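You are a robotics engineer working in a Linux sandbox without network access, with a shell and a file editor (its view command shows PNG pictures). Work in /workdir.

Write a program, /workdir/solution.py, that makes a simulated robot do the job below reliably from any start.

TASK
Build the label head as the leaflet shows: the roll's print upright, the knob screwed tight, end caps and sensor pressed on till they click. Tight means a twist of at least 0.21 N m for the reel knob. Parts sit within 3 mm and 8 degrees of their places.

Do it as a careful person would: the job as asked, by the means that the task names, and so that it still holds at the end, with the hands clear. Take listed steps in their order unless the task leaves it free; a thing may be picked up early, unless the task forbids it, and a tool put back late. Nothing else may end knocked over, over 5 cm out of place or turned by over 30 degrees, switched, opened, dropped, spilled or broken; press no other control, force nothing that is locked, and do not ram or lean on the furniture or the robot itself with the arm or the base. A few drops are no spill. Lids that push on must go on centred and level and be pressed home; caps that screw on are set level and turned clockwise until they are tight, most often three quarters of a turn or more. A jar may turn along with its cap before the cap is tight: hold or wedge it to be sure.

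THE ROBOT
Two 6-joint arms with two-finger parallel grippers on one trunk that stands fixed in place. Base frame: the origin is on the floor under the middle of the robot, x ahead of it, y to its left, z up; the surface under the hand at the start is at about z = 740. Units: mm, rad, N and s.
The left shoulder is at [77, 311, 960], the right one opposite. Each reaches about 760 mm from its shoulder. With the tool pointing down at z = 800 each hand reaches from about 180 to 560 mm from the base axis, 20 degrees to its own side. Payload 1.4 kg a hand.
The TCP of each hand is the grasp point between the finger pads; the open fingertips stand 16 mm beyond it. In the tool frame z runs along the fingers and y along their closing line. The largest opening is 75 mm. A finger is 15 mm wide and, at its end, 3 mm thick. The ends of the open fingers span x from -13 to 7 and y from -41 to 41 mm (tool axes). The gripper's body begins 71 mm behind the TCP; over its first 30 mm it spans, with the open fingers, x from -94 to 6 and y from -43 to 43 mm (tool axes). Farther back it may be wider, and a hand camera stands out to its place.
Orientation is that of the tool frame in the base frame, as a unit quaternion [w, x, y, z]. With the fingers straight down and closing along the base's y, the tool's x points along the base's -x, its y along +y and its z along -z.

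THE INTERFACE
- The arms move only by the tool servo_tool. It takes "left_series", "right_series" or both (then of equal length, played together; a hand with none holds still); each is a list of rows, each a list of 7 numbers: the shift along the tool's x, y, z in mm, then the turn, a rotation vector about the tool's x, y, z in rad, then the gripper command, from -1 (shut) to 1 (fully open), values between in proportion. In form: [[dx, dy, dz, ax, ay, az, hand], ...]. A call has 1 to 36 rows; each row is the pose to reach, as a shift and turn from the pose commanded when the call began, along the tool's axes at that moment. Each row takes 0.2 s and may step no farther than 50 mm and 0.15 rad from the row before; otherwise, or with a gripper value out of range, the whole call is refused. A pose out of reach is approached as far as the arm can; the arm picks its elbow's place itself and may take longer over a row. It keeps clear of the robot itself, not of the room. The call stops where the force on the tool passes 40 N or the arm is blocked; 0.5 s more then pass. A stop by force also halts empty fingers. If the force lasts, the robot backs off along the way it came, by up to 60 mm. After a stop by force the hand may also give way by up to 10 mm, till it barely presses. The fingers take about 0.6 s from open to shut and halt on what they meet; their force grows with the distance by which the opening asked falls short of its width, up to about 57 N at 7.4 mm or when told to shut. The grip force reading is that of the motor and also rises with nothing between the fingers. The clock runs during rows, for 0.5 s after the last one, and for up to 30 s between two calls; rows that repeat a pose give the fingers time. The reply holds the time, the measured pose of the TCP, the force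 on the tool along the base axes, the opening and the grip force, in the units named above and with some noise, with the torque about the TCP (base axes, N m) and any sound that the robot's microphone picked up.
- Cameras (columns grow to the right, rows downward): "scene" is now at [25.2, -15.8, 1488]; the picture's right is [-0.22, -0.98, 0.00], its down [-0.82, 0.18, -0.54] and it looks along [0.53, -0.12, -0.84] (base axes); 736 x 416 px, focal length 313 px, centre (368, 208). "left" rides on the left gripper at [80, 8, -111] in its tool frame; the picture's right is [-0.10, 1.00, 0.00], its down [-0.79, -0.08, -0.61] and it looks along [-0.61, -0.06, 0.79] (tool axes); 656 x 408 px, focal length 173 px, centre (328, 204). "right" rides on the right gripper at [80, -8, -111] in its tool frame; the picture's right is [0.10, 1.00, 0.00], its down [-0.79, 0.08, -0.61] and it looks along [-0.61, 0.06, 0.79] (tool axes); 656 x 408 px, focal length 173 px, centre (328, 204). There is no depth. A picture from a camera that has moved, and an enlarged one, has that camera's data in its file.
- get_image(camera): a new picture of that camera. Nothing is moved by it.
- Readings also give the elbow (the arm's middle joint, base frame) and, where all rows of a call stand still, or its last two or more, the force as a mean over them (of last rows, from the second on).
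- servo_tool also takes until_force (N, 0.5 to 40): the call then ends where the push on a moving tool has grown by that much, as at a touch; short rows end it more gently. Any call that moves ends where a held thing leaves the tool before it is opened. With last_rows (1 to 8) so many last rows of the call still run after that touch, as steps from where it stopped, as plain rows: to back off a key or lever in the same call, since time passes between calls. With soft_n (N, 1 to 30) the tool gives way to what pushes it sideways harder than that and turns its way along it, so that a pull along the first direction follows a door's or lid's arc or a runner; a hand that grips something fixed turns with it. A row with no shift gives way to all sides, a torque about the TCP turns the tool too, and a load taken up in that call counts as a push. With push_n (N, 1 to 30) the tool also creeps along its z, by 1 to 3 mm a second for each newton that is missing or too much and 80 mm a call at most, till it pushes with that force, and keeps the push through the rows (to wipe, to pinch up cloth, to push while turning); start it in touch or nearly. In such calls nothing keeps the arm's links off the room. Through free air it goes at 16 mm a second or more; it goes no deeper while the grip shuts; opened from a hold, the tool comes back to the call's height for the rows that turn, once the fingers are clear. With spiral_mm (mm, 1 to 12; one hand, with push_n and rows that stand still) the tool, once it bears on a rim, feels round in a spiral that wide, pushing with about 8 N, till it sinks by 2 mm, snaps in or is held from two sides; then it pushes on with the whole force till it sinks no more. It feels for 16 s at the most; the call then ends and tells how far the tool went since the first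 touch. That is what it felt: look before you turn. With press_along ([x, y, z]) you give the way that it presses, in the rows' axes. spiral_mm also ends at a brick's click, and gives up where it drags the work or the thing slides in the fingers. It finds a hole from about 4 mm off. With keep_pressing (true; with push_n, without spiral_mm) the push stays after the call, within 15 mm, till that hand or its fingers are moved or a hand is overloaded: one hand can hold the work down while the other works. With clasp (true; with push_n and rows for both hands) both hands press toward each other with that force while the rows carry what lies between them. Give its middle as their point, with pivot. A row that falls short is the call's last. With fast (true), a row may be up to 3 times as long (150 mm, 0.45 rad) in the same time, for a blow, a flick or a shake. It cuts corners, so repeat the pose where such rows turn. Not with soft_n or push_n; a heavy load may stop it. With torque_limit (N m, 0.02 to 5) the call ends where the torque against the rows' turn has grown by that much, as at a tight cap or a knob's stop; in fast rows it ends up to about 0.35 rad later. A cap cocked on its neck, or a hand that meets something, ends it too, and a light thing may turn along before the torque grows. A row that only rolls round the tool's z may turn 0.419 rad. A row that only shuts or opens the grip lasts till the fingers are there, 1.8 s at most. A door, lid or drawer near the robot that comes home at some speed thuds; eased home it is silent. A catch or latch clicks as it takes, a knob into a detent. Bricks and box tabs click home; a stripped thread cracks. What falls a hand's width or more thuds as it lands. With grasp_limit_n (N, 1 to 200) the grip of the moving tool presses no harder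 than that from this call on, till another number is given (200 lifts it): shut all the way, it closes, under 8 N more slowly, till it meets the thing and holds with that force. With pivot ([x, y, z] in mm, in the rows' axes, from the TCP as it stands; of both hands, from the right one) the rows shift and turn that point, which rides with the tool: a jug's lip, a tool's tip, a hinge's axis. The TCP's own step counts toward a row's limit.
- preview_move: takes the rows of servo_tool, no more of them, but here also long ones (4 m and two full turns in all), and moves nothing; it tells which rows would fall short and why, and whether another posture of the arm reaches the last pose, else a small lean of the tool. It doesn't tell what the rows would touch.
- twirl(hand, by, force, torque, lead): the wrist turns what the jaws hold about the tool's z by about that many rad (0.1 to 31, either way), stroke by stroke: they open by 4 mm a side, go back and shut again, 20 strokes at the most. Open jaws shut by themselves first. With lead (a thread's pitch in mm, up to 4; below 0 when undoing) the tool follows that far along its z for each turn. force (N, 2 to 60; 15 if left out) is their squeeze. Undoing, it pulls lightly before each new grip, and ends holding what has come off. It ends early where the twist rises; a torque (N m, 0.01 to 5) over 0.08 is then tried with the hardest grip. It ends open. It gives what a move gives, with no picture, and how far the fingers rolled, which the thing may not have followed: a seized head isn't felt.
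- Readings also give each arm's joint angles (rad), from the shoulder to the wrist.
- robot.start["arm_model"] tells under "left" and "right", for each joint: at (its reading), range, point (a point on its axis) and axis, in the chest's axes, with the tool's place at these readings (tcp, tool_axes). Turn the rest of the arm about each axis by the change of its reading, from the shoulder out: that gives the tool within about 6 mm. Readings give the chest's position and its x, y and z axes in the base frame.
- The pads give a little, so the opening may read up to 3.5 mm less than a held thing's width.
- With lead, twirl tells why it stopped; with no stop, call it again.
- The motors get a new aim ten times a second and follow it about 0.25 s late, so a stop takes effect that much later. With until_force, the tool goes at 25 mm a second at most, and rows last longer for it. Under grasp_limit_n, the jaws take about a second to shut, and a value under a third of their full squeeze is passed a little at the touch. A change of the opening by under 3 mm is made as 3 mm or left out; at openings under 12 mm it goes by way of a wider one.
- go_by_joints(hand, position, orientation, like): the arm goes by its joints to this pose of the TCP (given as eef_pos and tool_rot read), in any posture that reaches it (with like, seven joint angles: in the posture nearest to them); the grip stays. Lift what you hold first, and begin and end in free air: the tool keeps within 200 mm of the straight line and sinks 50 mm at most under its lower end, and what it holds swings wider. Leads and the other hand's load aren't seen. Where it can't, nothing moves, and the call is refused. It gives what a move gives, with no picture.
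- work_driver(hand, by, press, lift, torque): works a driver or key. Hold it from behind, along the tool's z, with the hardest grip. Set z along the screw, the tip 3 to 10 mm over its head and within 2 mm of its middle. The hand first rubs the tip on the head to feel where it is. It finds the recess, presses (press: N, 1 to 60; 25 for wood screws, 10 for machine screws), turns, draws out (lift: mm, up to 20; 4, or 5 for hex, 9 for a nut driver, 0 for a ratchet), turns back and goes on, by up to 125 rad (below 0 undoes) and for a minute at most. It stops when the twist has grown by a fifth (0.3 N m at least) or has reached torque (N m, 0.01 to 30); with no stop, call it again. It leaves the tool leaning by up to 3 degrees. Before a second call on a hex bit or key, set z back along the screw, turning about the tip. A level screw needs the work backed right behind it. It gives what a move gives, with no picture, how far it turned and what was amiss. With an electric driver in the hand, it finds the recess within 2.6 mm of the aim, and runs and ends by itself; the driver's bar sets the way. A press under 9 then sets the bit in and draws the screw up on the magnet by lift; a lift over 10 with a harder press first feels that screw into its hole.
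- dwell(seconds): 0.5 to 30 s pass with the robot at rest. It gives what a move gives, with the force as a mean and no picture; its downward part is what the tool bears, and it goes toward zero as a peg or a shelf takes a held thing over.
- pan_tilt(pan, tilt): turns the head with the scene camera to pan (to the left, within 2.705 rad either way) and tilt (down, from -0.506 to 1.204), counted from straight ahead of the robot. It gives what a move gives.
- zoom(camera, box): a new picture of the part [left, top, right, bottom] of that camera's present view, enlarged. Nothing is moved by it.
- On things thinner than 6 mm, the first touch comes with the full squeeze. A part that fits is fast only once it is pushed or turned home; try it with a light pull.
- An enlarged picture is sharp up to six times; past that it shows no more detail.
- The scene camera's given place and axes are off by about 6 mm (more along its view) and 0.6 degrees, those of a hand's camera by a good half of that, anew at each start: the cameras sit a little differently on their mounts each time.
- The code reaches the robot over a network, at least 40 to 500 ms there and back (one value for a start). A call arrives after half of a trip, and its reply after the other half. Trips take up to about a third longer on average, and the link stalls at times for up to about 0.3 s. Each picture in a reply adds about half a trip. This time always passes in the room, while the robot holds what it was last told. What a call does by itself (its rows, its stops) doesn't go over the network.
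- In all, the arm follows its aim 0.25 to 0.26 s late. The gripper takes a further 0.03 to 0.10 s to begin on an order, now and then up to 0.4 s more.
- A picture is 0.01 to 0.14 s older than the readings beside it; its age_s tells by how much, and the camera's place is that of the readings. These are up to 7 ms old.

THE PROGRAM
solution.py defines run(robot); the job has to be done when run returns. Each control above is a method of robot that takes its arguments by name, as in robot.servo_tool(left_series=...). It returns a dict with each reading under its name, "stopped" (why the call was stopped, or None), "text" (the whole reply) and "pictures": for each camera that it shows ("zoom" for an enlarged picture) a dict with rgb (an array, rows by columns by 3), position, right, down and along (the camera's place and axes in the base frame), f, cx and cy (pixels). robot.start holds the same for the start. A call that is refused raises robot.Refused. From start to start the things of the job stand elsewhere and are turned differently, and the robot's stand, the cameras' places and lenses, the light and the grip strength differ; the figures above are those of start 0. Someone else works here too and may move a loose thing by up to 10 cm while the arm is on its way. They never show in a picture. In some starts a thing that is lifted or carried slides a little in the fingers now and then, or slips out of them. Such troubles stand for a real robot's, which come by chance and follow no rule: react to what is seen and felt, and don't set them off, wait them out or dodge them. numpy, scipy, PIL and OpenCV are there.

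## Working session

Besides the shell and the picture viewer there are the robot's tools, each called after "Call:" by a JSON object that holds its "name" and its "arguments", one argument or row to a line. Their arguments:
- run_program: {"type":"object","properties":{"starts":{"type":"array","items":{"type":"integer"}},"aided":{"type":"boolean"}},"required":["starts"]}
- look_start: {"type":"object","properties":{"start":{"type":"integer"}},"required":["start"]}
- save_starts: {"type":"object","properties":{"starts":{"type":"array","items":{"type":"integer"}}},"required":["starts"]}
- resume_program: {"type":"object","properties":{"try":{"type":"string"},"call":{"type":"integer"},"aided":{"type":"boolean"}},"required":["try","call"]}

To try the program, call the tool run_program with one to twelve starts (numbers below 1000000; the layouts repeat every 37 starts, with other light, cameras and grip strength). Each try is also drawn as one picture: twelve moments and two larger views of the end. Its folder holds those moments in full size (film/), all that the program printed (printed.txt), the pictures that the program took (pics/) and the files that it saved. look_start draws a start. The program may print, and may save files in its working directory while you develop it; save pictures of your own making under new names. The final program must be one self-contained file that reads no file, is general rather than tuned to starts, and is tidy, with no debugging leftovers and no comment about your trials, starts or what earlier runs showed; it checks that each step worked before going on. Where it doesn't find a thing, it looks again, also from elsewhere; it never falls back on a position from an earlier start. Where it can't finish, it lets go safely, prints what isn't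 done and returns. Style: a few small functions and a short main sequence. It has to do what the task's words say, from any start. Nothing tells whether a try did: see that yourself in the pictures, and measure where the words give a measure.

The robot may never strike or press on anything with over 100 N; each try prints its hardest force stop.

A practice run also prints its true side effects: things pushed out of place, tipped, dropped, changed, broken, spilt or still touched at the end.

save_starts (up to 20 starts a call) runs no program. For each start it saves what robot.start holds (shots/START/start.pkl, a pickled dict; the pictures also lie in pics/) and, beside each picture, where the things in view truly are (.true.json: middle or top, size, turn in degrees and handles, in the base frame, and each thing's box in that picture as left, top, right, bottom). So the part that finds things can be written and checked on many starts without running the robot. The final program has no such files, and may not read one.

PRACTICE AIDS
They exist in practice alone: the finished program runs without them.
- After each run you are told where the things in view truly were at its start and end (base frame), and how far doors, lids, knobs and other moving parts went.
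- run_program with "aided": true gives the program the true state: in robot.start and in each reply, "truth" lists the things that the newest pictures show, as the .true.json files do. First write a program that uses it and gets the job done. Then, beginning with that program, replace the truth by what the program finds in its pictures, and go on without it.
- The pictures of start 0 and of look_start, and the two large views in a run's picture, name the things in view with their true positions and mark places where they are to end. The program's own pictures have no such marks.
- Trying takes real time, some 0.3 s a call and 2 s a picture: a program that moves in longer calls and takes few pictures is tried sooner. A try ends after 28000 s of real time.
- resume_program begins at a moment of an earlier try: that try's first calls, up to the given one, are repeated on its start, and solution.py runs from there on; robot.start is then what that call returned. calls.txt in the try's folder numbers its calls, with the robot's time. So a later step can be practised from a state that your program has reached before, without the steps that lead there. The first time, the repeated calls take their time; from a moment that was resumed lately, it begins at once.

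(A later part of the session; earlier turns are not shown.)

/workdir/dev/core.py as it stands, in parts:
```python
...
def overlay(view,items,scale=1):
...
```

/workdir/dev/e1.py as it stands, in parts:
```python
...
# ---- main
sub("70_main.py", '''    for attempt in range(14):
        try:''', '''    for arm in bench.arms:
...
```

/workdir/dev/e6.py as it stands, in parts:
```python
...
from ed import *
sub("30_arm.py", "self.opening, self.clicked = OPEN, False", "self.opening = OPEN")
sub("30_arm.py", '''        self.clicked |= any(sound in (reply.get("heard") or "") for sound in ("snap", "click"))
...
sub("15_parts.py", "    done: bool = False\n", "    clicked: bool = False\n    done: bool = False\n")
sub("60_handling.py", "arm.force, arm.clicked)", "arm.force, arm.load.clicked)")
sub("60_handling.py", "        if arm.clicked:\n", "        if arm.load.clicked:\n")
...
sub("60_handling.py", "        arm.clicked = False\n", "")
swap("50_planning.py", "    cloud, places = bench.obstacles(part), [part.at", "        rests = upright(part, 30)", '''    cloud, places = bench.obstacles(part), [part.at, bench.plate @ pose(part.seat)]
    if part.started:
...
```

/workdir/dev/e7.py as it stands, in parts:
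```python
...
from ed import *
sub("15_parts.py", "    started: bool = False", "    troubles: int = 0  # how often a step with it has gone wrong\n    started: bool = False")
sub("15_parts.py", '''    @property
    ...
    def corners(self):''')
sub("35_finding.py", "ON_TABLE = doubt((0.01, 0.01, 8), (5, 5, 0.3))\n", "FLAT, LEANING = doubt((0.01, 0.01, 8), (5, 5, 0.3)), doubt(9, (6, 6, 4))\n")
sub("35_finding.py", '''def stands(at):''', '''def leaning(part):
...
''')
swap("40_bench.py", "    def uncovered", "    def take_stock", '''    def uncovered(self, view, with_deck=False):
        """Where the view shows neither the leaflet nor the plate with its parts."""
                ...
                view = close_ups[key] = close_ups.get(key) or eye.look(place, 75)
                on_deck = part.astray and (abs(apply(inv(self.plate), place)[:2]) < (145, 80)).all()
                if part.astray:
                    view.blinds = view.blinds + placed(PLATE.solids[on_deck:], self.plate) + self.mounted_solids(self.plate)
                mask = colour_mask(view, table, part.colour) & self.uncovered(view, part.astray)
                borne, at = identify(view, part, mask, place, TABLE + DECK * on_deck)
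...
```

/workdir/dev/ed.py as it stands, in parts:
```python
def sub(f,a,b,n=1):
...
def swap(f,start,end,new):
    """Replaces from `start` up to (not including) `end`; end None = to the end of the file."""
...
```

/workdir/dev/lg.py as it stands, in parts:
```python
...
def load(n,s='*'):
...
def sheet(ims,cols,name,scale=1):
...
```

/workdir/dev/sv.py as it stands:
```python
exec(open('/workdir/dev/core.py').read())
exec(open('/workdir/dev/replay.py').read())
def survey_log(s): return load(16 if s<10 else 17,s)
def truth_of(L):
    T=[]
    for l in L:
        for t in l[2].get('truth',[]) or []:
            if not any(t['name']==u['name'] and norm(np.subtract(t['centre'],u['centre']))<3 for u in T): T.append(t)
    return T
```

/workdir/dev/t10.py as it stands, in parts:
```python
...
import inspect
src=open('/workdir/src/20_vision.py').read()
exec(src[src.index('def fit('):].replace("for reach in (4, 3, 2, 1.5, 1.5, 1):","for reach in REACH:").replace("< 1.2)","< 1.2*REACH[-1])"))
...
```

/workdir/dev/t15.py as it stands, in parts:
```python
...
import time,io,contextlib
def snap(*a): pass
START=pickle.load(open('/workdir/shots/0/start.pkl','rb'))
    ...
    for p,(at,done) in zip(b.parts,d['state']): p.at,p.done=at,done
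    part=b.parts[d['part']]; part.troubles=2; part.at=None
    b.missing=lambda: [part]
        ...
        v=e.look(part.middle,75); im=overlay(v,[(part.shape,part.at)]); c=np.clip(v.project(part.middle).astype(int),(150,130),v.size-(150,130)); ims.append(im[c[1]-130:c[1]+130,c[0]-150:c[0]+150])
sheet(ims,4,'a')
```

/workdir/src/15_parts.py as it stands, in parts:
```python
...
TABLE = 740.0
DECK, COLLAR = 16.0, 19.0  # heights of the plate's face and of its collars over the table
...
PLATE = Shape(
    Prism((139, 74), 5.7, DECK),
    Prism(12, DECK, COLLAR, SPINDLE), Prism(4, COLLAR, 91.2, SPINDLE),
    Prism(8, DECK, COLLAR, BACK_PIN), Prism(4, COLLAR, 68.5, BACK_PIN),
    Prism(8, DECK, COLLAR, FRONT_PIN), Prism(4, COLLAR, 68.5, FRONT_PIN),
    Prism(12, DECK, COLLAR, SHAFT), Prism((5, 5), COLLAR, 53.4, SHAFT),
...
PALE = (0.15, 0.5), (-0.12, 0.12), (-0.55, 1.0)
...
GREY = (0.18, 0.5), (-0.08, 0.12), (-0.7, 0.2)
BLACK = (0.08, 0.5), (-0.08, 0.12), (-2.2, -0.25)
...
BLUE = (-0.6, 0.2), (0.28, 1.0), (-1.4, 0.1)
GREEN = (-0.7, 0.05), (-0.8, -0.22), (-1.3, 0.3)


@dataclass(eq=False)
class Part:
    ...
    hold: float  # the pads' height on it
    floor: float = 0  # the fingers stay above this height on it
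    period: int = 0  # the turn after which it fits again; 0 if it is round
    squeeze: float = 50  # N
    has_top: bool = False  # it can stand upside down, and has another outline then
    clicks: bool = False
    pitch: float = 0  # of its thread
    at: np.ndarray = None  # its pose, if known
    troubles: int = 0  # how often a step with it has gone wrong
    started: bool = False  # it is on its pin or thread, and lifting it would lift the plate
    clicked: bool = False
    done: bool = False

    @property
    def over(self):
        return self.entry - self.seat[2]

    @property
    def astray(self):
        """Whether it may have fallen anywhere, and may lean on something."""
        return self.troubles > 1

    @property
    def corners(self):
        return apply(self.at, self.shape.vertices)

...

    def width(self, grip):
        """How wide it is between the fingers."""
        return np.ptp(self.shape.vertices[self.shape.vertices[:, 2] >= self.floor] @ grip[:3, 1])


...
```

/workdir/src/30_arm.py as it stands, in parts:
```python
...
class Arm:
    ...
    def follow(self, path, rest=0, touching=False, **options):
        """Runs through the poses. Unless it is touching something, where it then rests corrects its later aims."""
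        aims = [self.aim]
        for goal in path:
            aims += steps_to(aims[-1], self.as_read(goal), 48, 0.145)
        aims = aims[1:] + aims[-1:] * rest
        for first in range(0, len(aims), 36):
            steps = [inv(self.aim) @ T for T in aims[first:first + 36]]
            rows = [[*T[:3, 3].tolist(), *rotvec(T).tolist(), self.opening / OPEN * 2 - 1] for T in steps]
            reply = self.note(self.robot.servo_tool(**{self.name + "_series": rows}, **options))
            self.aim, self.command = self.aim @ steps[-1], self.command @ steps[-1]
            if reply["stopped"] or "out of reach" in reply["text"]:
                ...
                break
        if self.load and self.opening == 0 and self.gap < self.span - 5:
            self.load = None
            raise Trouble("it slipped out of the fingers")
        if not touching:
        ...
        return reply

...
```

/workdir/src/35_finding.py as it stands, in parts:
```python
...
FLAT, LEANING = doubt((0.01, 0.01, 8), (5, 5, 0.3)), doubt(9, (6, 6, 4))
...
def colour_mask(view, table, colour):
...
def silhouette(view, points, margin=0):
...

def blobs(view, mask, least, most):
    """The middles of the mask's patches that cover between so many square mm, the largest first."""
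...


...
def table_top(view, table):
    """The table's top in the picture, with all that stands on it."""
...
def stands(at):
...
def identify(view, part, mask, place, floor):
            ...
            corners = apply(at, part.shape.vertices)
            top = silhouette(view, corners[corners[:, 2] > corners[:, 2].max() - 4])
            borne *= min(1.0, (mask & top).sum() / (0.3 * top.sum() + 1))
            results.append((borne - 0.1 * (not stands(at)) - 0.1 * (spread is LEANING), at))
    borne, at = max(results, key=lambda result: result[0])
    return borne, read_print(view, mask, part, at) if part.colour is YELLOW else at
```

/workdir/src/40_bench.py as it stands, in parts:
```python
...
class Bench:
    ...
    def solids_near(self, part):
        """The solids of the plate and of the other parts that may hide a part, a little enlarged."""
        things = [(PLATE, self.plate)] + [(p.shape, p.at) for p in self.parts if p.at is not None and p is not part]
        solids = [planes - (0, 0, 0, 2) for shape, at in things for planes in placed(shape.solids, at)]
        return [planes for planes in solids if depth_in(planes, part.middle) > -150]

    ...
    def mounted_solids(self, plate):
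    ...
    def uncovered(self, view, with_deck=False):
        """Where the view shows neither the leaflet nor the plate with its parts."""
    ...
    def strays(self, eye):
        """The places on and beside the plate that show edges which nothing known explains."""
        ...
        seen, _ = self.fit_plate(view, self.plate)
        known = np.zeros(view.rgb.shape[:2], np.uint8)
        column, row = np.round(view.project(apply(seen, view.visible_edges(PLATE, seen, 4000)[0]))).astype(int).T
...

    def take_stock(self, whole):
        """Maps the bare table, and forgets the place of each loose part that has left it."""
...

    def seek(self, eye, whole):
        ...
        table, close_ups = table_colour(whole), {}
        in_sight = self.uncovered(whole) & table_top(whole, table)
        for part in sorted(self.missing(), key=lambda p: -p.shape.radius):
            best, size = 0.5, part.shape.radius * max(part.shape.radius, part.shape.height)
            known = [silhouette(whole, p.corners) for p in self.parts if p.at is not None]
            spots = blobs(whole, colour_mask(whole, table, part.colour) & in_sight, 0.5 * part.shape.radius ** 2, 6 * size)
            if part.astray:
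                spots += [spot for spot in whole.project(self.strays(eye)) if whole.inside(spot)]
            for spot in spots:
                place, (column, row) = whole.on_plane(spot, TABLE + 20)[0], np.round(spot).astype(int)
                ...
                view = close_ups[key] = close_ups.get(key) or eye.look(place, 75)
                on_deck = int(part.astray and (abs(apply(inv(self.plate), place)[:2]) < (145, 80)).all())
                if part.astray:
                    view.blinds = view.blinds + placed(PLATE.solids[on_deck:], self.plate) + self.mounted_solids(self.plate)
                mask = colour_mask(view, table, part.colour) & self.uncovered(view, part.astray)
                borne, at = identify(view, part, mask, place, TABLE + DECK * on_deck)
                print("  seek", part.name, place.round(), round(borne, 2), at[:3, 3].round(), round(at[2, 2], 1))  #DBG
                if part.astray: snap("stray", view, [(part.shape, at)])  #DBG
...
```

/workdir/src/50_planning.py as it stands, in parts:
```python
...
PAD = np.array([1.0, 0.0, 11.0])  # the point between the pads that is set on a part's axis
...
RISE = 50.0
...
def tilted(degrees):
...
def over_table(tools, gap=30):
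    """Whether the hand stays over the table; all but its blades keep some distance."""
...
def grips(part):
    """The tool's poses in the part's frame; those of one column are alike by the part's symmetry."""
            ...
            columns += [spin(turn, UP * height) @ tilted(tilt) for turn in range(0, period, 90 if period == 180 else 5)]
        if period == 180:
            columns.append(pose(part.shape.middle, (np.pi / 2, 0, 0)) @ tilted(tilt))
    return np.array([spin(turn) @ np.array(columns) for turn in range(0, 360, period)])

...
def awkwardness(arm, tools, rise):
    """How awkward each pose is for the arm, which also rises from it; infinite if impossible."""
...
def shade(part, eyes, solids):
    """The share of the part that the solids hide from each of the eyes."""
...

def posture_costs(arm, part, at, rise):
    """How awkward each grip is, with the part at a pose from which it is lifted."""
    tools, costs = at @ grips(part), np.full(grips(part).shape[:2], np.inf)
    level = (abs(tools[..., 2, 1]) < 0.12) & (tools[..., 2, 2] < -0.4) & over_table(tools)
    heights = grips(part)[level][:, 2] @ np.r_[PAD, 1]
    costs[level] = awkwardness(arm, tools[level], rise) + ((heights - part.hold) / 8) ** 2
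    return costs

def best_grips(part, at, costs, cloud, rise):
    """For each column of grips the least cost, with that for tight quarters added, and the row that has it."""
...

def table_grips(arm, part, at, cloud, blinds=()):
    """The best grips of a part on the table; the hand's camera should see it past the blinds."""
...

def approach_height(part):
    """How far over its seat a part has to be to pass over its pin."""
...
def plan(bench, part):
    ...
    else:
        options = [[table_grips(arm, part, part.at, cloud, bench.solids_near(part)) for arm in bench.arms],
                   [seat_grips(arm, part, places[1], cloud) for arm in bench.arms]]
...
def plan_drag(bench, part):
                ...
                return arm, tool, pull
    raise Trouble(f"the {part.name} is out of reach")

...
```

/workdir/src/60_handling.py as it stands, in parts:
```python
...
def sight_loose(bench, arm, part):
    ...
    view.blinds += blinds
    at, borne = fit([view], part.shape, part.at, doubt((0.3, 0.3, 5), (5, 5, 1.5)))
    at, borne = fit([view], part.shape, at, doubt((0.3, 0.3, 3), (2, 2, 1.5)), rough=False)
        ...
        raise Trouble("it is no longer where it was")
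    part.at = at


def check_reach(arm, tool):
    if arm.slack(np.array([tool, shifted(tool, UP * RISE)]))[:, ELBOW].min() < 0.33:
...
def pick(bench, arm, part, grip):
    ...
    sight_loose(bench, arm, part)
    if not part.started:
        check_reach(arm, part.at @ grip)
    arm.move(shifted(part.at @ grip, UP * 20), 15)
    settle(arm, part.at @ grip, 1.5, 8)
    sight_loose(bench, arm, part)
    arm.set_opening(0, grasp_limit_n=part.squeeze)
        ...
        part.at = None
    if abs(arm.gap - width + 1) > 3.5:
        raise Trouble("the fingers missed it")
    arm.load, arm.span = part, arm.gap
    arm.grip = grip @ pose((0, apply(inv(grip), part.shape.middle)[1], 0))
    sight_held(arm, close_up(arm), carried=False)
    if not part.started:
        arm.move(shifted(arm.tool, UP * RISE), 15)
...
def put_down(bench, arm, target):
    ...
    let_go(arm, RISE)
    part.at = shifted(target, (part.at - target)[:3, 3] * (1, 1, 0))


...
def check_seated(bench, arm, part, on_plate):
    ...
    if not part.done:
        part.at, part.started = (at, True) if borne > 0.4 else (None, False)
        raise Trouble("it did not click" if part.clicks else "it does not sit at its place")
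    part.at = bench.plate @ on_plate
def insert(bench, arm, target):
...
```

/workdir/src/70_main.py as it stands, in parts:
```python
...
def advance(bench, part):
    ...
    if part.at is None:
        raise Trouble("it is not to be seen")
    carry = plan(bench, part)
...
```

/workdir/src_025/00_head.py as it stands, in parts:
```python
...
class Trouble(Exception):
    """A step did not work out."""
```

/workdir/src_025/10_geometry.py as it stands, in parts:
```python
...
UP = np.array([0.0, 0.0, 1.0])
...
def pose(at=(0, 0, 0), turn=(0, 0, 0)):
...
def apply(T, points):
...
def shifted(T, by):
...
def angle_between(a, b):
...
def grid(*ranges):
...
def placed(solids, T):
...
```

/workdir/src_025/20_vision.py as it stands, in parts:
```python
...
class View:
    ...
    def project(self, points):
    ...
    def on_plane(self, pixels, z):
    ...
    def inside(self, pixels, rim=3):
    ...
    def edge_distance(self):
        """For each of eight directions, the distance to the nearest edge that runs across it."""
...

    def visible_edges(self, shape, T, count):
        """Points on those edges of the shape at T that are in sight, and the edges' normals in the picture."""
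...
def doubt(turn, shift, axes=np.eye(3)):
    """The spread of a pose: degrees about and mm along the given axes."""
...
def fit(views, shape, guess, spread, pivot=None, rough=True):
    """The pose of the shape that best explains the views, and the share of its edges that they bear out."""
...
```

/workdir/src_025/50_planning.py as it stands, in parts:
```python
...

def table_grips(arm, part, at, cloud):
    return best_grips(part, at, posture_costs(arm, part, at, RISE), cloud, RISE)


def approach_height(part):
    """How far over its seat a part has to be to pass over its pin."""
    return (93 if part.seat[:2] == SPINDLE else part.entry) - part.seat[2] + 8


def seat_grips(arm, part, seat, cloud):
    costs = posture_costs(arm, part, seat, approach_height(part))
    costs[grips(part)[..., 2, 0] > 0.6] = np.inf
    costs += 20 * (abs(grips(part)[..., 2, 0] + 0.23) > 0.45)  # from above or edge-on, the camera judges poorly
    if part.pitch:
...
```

```bash
cd /workdir && cat > dev/e8.py <<'EOF'
import sys; sys.path.insert(0, "dev")
from ed import *
sub("35_finding.py", '''def blobs(view''', '''def tracing(view, shape, T):
    """The edges of the shape that are in sight, as a mask some pixels wide."""
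    mask = np.zeros(view.rgb.shape[:2], np.uint8)
    column, row = np.round(view.project(apply(T, view.visible_edges(shape, T, 4000)[0]))).astype(int).T
    mask[row, column] = 1
    return cv2.dilate(mask, np.ones((7, 7)))


def blobs(view''')
sub("20_vision.py", '''    def visible_edges(''', '''    @property
    def edges(self):
        return np.uint8(self.edge_distance.min(axis=0) == 0)

    def visible_edges(''')
sub("35_finding.py", '''            results.append((borne - 0.1''', '''            if part.astray and part.colour in DULL:  # its colour tells little, but no foreign edges may cross it
                edges = view.edges & silhouette(view, corners, 4)
                own = (edges & tracing(view, part.shape, at)).sum() / (edges.sum() + 1)
                print("      ", round(borne, 2), round(own, 2), apply(at, part.shape.middle).round(), round(at[2, 2], 2), spread is LEANING)  #DBG
                borne *= min(1.0, own / 0.75)
            results.append((borne - 0.1''')
sub("15_parts.py", '''GREEN = (-0.7, 0.05), (-0.8, -0.22), (-1.3, 0.3)
''', '''GREEN = (-0.7, 0.05), (-0.8, -0.22), (-1.3, 0.3)
DULL = PALE, GREY, BLACK  # these are the plate's colours too
''')
swap("40_bench.py", "        known = np.zeros(view.rgb", "    def take_stock", '''        known = [tracing(view, PLATE, seen)] + [silhouette(view, p.corners, 3) for p in self.parts if p.at is not None]
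        around = silhouette(view, apply(seen, grid((-170, 170), (-105, 105), (0, 50)))) & self.uncovered(view, True)
        patches = cv2.morphologyEx(view.edges & around & ~np.bitwise_or.reduce(known), cv2.MORPH_CLOSE, np.ones((21, 21)))
        return [view.on_plane(spot, TABLE + 30)[0] for spot in blobs(view, patches, 60, 9000)[:6]]

''')
sub("40_bench.py", '''            spots = blobs(whole, colour_mask(whole, table, part.colour) & in_sight, 0.5 * part.shape.radius ** 2, 6 * size)
            if part.astray:
                spots += [spot for spot in whole.project(self.strays(eye)) if whole.inside(spot)]
''', '''            mask = colour_mask(whole, table, part.colour) & self.uncovered(whole, part.astray and part.colour not in DULL)
            spots = blobs(whole, mask & top, 0.5 * part.shape.radius ** 2, 6 * size)
            if part.astray and part.colour in DULL:
                spots += [spot for spot in map(whole.project, self.strays(eye)) if whole.inside(spot)]
''')
sub("40_bench.py", "        in_sight = self.uncovered(whole) & table_top(whole, table)\n", "        top = table_top(whole, table)\n")
EOF
python dev/e8.py; python dev/t15.py 030_start14/drop_{0,2,4} 030_start41/drop_{5,6,10,3} > /tmp/a.txt; awk '/^      /{if($1>b){b=$1;l=$0};next} {print l; print; b=0; l=""}' /tmp/a.txt | grep -v '^$' | cut -c1-120
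```

```text
       0.98 0.75 [282.  42. 770.] -0.5 True
  seek reel hub [276.  50. 760.] 0.78 [268.  54. 781.] -0.5
       0.6 0.53 [ 367. -125.  787.] -0.11 True
  seek reel hub [ 385. -135.  760.] 0.22 [ 363. -146.  789.] -0.1
       0.47 0.7 [636. -69. 762.] 1.0 False
  seek reel hub [646. -82. 760.] 0.44 [636. -69. 740.] 1.0
       0.1 0.61 [ 354. -109.  783.] 0.98 True
  seek reel hub [ 359. -121.  760.] 0.08 [ 357. -108.  756.] 1.0
       0.05 0.6 [329.   3. 778.] 0.96 True
  seek reel hub [346.   4. 760.] 0.02 [334.  -1. 756.] 1.0
       0.45 0.65 [564. -76. 786.] 1.0 True
  seek reel hub [578. -77. 760.] 0.33 [571. -78. 756.] 1.0
       0.45 0.62 [ 468. -137.  778.] 0.99 True
  seek reel hub [ 494. -143.  760.] 0.28 [ 465. -138.  759.] 1.0
030_start14/drop_0 reel hub (array([282.,  42., 770.]), array([ 0.68, -0.54, -0.5 ])) 8
       0.97 0.76 [708. -56. 775.] 0.68 True
  seek reel disc [714. -60. 760.] 0.77 [703. -56. 770.] 0.7
       0.91 0.5 [334. -34. 745.] 0.95 True
  seek reel disc [308. -29. 760.] 0.55 [323. -33. 750.] 1.0
       0.22 0.44 [353. -84. 770.] 0.96 True
  seek reel disc [364. -87. 760.] 0.13 [361. -87. 756.] 1.0
       0.72 0.75 [ 648. -108.  781.] -0.52 True
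  seek reel disc [654. -94. 760.] 0.52 [ 642. -106.  785.] -0.5
       0.33 0.46 [ 351. -105.  763.] 0.99 True
  seek reel disc [ 359. -121.  760.] 0.13 [ 356. -114.  756.] 1.0
       0.53 0.68 [ 590. -143.  773.] 0.61 True
  seek reel disc [ 631. -145.  760.] 0.28 [ 584. -142.  769.] 0.6
       0.26 0.63 [577. -79. 778.] 0.92 True
  seek reel disc [577. -79. 760.] 0.12 [574. -78. 771.] 0.9
       0.42 0.83 [661. -50. 748.] 1.0 False
  seek reel disc [640. -37. 760.] 0.42 [661. -50. 741.] 1.0
030_start14/drop_2 reel disc (array([708., -56., 775.]), array([0.73, 0.01, 0.68])) 8
       0.91 0.88 [314. -31. 766.] 0.94 True
  seek back guide roller [307. -30. 760.] 0.81 [321. -31. 746.] 0.9
030_start14/drop_4 back guide roller (array([314., -31., 766.]), array([-0.34, -0.04,  0.94])) 2
       0.63 0.82 [ 648. -143.  750.] 0.0 False
  seek front guide roller [ 653. -141.  760.] 0.53 [ 645. -122.  750.] 0.0
       0.88 0.7 [612. 599. 758.] -0.64 True
  seek front guide roller [613. 594. 760.] 0.65 [618. 635. 750.] -0.0
       0.3 0.83 [ 161. -488.  750.] 0.0 False
  seek front guide roller [ 169. -493.  760.] 0.2 [ 181. -485.  750.] 0.0
       0.86 0.72 [688. 608. 770.] 1.0 True
  seek front guide roller [703. 592. 760.] 0.73 [688. 607. 749.] 1.0
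       0.86 0.74 [637. -37. 754.] 0.77 True
  seek front guide roller [643. -40. 760.] 0.65 [651. -37. 738.] 0.8
       0.6 0.79 [417. -12. 782.] 0.89 True
  seek front guide roller [419. -15. 760.] 0.4 [426. -11. 764.] 0.9
       0.88 0.72 [449.  48. 780.] 0.99 True
  seek front guide roller [462.  51. 760.] 0.87 [453.  49. 756.] 1.0
030_start41/drop_5 front guide roller (array([453.,  49., 777.]), array([-0., -0.,  1.])) 10
  seek back end cap [375.  -6. 760.] 0.92 [374.  -6. 756.] 1.0
030_start41/drop_6 back end cap (array([374.,  -6., 763.]), array([-0., -0.,  1.])) 1
       0.44 0.92 [183. -82. 773.] -0.82 True
  seek peel block [184. -74. 760.] 0.36 [183. -71. 740.] 1.0
       0.66 0.88 [ 638. -144.  763.] -0.29 True
  seek peel block [ 653. -142.  760.] 0.46 [ 625. -163.  781.] -0.4
       0.8 0.88 [348. -24. 781.] 0.96 True
  seek peel block [350. -18. 760.] 0.78 [347. -32. 756.] 1.0
       0.99 0.97 [527.   5. 785.] 1.0 True
  seek peel block [527.   4. 760.] 0.89 [525.   5. 764.] 1.0
030_start41/drop_10 peel block (array([527.,   5., 785.]), array([0.08, 0.01, 1.  ])) 11
  seek reel knob [316.  79. 760.] 0.84 [315.  78. 756.] 1.0
030_start41/drop_3 reel knob (array([315.,  78., 764.]), array([-0., -0.,  1.])) 1
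```

```bash
cd /workdir && cat > dev/t16.py <<'EOF'
s=open('/workdir/dev/t15.py').read()
s=s.replace("def snap(*a): pass","""cands=[]
_id=identify
def identify(view,part,*a):
    r=_id(view,part,*a)
    if r[0]>0.5:
        im=overlay(view,[(part.shape,r[1])]); c=np.clip(view.project(apply(r[1],part.shape.middle)).astype(int),(110,100),view.size-(110,100))
        im=im[c[1]-100:c[1]+100,c[0]-110:c[0]+110].copy(); cv2.putText(im,f'{part.name[-6:]} {r[0]:.2f}',(3,14),0,.5,(255,255,0),1); cands.append(im)
    return r
def snap(*a): pass""").replace("sheet(ims,4,'a')","sheet(cands,6,'a')")
exec(s)
EOF
python dev/t16.py 030_start14/drop_{0,2,4} 030_start41/drop_{5,6,10,3} > /tmp/a.txt
```

```text
(no output)
```

View /workdir/pics/a.png

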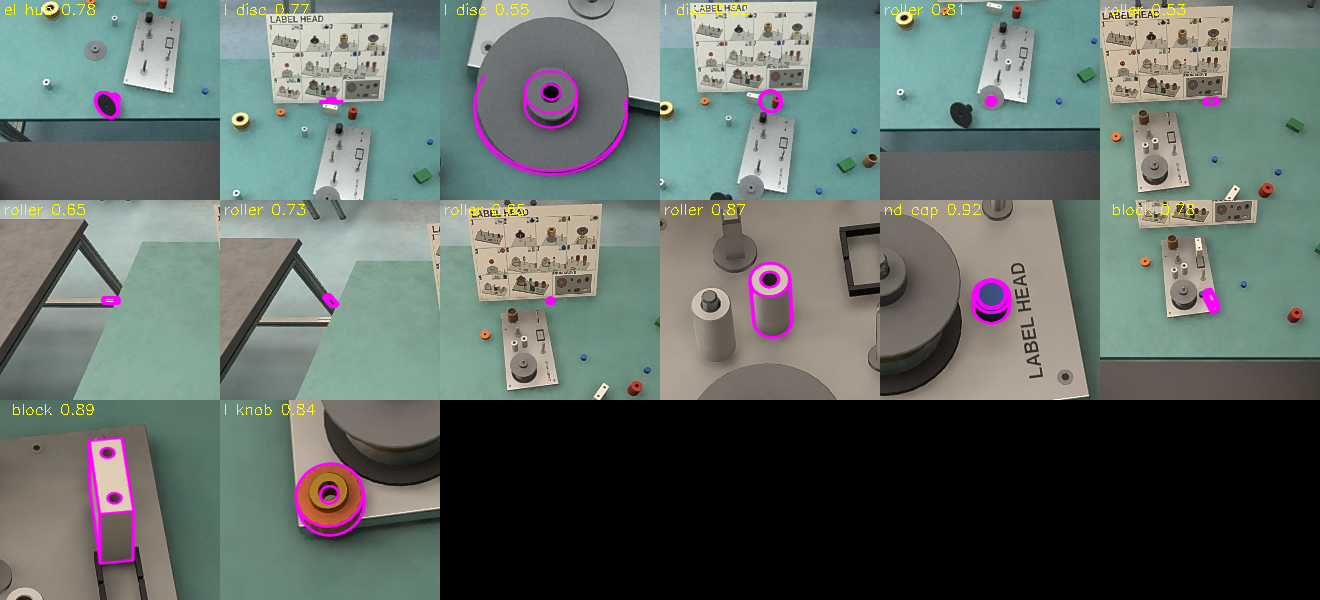

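```bash
cd /workdir && cat > dev/e9.py <<'EOF'
import sys; sys.path.insert(0, "dev")
from ed import *
sub("15_parts.py", "    troubles: int = 0  # how often a step with it has gone wrong\n", "    wrong_places: tuple = ()  # where its middle was taken to be, and was not\n    astray: bool = False  # it may have fallen anywhere, and may lean on something\n")
swap("15_parts.py", '''    @property
    def astray(self):''', '''    @property
    def corners''', "")
sub("15_parts.py", '''    def width(self, grip):''', '''    def lose(self):
        """Forgets its pose, which has proved wrong."""
        self.wrong_places += (self.middle,)
        self.astray |= self.started or len(self.wrong_places) > 1
        self.at, self.started = None, False

    def width(self, grip):''')
swap("35_finding.py", "            top = silhouette(view, corners[corners", "    borne, at = max(results", '''            top = silhouette(view, corners[corners[:, 2] > corners[:, 2].max() - 6])
            borne *= min(1.0, (mask & top).sum() / (0.3 * top.sum() + 1))
            if part.astray:  # any way up is likely, so the edges that cross it without being its own must tell
                edges = view.edges & silhouette(view, corners)
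                own = (edges & tracing(view, part.shape, at)).sum() / (edges.sum() + 1)
                print("      ", round(borne, 2), round(own, 2), apply(at, part.shape.middle).round(), round(at[2, 2], 2), spread is LEANING)  #DBG
                borne *= 0.6 + 0.4 * own
            results.append((borne - (0.06 * (spread is LEANING) if part.astray else 0.1 * (not stands(at))), at))
''')
sub("40_bench.py", '''                on_deck = int(part.astray and (abs(apply(inv(self.plate), place)[:2]) < (145, 80)).all())
                if part.astray:
                    view.blinds = view.blinds + placed(PLATE.solids[on_deck:], self.plate) + self.mounted_solids(self.plate)
''', '''                on_deck = part.astray and (abs(apply(inv(self.plate), place)[:2]) < (145, 80)).all()
                if part.astray:
                    view.blinds = view.blinds + placed(PLATE.solids[1:], self.plate) + self.mounted_solids(self.plate)
''')
sub("40_bench.py", '''                print("  seek", part.name''', '''                borne -= 0.12 * sum(norm(apply(at, part.shape.middle) - wrong) < 20 for wrong in part.wrong_places)
                print("  seek", part.name''')
sub("40_bench.py", "things = [(PLATE, self.plate)] + [(p.shape, p.at) for p in self.parts if p.at is not None and p is not part]\n        solids = [planes - (0, 0, 0, 2) for shape, at in things for planes in placed(shape.solids, at)]\n        return [planes for planes in solids if",
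 "solids = [s for p in self.parts if p.at is not None and p is not part for s in placed(p.shape.solids, p.at)]\n        solids += placed(PLATE.solids[int(part.on_deck):], self.plate)\n        return [planes - (0, 0, 0, 2) for planes in solids if")
sub("15_parts.py", '''    def lose(self):''', '''    @property
    def on_deck(self):
        return self.corners[:, 2].min() > TABLE + DECK / 2

    def lose(self):''')
sub("30_arm.py", '''            self.load = None
            raise Trouble("it slipped''', '''            self.load.astray, self.load = True, None
            raise Trouble("it slipped''')
# ---- planning
sub("50_planning.py", '''        if period == 180:
            columns.append(pose(part.shape.middle, (np.pi / 2, 0, 0)) @ tilted(tilt))
''', '''        if part.floor == 0 and (part.period or tilt == 0):  # by its ends
            columns += [pose(part.shape.middle, (side * np.pi / 2, 0, 0)) @ tilted(tilt) for side in (1, -1)]
''')
sub("50_planning.py", '''def posture_costs(arm, part, at, rise):
    """How awkward each grip is, with the part at a pose from which it is lifted."""''', '''def posture_costs(arm, part, at, rise, floor=0):
    """How awkward each grip is, with the part at a pose from which it is lifted, on a floor so high over the table."""''')
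sub("50_planning.py", '''    level = (abs(tools[..., 2, 1]) < 0.12) & (tools[..., 2, 2] < -0.4) & over_table(tools)
    heights = grips(part)[level][:, 2] @ np.r_[PAD, 1]
    costs[level] = awkwardness(arm, tools[level], rise) + ((heights - part.hold) / 8) ** 2
''', '''    level = (abs(tools[..., 2, 1]) < 0.3) & (tools[..., 2, 2] < -0.4) & over_table(shifted(tools, -UP * floor))
    tools, heights = tools[level], grips(part)[level][:, 2] @ np.r_[PAD, 1]
    costs[level] = awkwardness(arm, tools, rise) + ((heights - part.hold) / 8) ** 2 + (tools[:, 2, 1] / 0.06) ** 2
''')
swap("50_planning.py", "def table_grips", "def approach_height", '''def table_grips(arm, part, at, cloud):
    return best_grips(part, at, posture_costs(arm, part, at, RISE), cloud, RISE)


def taking_grips(bench, arm, part, cloud):
    """The best grips of a part where it lies; the hand's camera should see it past the other things."""
    costs, blinds = posture_costs(arm, part, part.at, RISE, DECK * part.on_deck), bench.solids_near(part)
    eyes = (part.at @ grips(part)[costs < np.inf] @ arm.mount)[:, :3, 3]
    costs[costs < np.inf] += 60 * shade(part, eyes + UP * RISE, blinds) ** 2 + 10 * shade(part, eyes, blinds) ** 2
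    return best_grips(part, part.at, costs, cloud[cloud[:, 2] > TABLE + (DECK + 1) * part.on_deck], RISE)


''')
sub("50_planning.py", "[[table_grips(arm, part, part.at, cloud, bench.solids_near(part)) for arm in bench.arms],", "[[taking_grips(bench, arm, part, cloud) for arm in bench.arms],")
sub("50_planning.py", '''    raise Trouble(f"the {part.name} is out of reach")''', '''    part.lose()
    raise Trouble("it is out of reach")''')
# ---- handling
swap("60_handling.py", "    at, borne = fit([view], part.shape, part.at, doubt((0.3", "def check_reach", '''    at, borne = fit([view], part.shape, part.at, doubt(5, 7) if part.astray else doubt((0.3, 0.3, 5), (5, 5, 1.5)))
    at, borne = fit([view], part.shape, at, doubt(2, 2) if part.astray else doubt((0.3, 0.3, 3), (2, 2, 1.5)), rough=False)
    print("  loose", part.name, apply(at - part.at, part.shape.middle).round(1), round(angle_between(at[:3, 2], part.at[:3, 2]), 1), round(borne, 2))  #DBG
    snap("loose", view, [(part.shape, at)])  #DBG
    if borne < 0.55:
        part.lose()
        raise Trouble("it is no longer where it was")
    expected, part.at = part.at, at
    if part.astray and norm(apply(at - expected, part.shape.vertices), axis=1).max() > 10:
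        raise Trouble("it lies otherwise than it seemed")


''')
sub("60_handling.py", '''    if not part.started:
        part.at = None
    if abs(arm.gap - width + 1) > 3.5:
        raise Trouble("the fingers missed it")
''', '''    if abs(arm.gap - width + 1) > 3.5:
        part.lose()
        raise Trouble("the fingers missed it")
    if not part.started:
        part.at = None
''')
sub("60_handling.py", '''        part.at, part.started = (at, True) if borne > 0.4 else (None, False)
        raise''', '''        part.at = at
        if borne < 0.4:
            part.lose()
        raise''')
sub("60_handling.py", '''    part.at = shifted(target, (part.at - target)[:3, 3] * (1, 1, 0))
''', '''    part.at, part.astray = shifted(target, (part.at - target)[:3, 3] * (1, 1, 0)), False
''')
sub("70_main.py", '''        raise Trouble("it is not to be seen")''', '''        part.astray = True
        raise Trouble("it is not to be seen")''')
EOF
python dev/e9.py; python dev/t15.py 030_start14/drop_2 030_start41/drop_{6,3} 2>&1 | grep -v "^ *0\.[0-4]" | head -40; sed -i 's/part.troubles=2/part.astray=True/' dev/t15.py;  python dev/t15.py 030_start14/drop_2 030_start41/drop_{6,3} 2>&1 | grep -v "^ *0\.[0-6]" | head -60
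```

```text
  seek reel disc [714. -60. 760.] 0.62 [732. -59. 740.] 1.0
  seek reel disc [308. -29. 760.] 0.4 [333. -34. 739.] 1.0
030_start14/drop_2 reel disc (array([732., -59., 747.]), array([0., 0., 1.])) 0
030_start41/drop_6 back end cap None 0
030_start41/drop_3 reel knob None 0
       0.94 0.97 [707. -61. 763.] -0.71 True
       0.97 0.97 [708. -56. 775.] 0.68 True
       0.8 0.98 [711. -63. 755.] 0.9 True
       0.79 0.98 [715. -63. 750.] 0.91 True
       0.76 0.98 [712. -63. 754.] 0.9 True
       0.75 0.98 [713. -54. 751.] 0.86 True
  seek reel disc [714. -60. 760.] 0.9 [703. -56. 770.] 0.7
030_start14/drop_2 reel disc (array([708., -56., 775.]), array([0.73, 0.01, 0.68])) 1
       0.92 0.99 [374.  -6. 763.] 1.0 False
       0.81 0.92 [373.  -6. 763.] -1.0 False
       0.92 0.99 [376.  -6. 759.] 1.0 True
       0.92 0.99 [375.  -6. 761.] 1.0 True
       0.92 0.99 [374.  -6. 764.] 1.0 True
       0.92 0.99 [373.  -6. 764.] 1.0 True
       0.91 0.99 [374.  -6. 763.] 1.0 True
       0.92 0.99 [374.  -6. 764.] 1.0 True
  seek back end cap [375.  -6. 760.] 0.91 [374.  -6. 756.] 1.0
030_start41/drop_6 back end cap (array([374.,  -6., 763.]), array([-0., -0.,  1.])) 2
       0.84 0.53 [315.  78. 764.] 1.0 False
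       0.77 0.84 [317.  79. 764.] -1.0 False
       0.83 0.54 [314.  78. 766.] 1.0 True
       0.83 0.54 [314.  78. 765.] 1.0 True
       0.82 0.53 [314.  78. 765.] 1.0 True
       0.84 0.54 [314.  78. 766.] 1.0 True
       0.77 0.41 [314.  78. 768.] 0.95 True
       0.83 0.53 [315.  78. 765.] 1.0 True
  seek reel knob [316.  79. 760.] 0.72 [317.  79. 772.] -1.0
030_start41/drop_3 reel knob (array([317.,  79., 764.]), array([ 0., -0., -1.])) 2
```

```bash
cd /workdir && wc -l src/*.py && cat dev/mk.sh && ls dev runs | head -120
```

```text
   21 src/00_head.py
  144 src/10_geometry.py
  110 src/15_parts.py
  132 src/20_vision.py
  188 src/30_arm.py
  151 src/35_finding.py
  124 src/40_bench.py
  267 src/50_planning.py
   41 src/55_calibration.py
  266 src/60_handling.py
   78 src/65_screwing.py
   86 src/70_main.py
 1608 total
#!/bin/bash
cd /workdir && cat src/*.py "$@" dev/snap.py dev/logwrap.py > solution.py && python -m py_compile solution.py
dev:
base.py
cal_kin.py
cal_kin2.py
cal_parts.py
cal_plate.py
cal_plate2.py
colstat.py
core.py
diag.py
e1.py
e2.py
e3.py
e4.py
e5.py
e6.py
e7.py
e8.py
e9.py
ed.py
err0.py
h_22_10.pkl
h_22_11.pkl
h_22_12.pkl
h_22_14.pkl
h_22_15.pkl
h_22_17.pkl
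harvest.py
hv.py
jt.py
jt2.py
jt3.py
kin.pkl
kin.py
lg.py
logwrap.py
main_a.py
main_joint.py
main_park.py
main_survey.py
main_touch.py
mk.sh
plansim.py
pr.sh
probe1.py
probe2.py
probe3.py
replay.py
res.py
resume.txt
sn2.py
snap.py
snaps.py
state0.pkl
state1.pkl
state10.pkl
state11.pkl
state12.pkl
state13.pkl
state14.pkl
state15.pkl
state16.pkl
state17.pkl
state18.pkl
state19.pkl
state2.pkl
state3.pkl
state4.pkl
state5.pkl
state6.pkl
state7.pkl
state8.pkl
state9.pkl
sv.py
t1.py
t10.py
t11.py
t12.py
t13.py
t14.py
t15.py
t16.py
t2.py
t3.py
t4.py
t5.py
t6.py
t7.py
t8.py
t9.py
track.py
tries.sh
x_corner.py
x_drag.py
x_drag2.py
x_drop.py
x_str.py

runs:
002_start1
003_start1
004_start9
005_start5
005_start9
006_start18
006_start5
006_start8
006_start9
007_start0
007_start8
012_start8
014_start8
015_start0
015_start1
015_start2
015_start3
015_start4
015_start5
017_start10
017_start11
```

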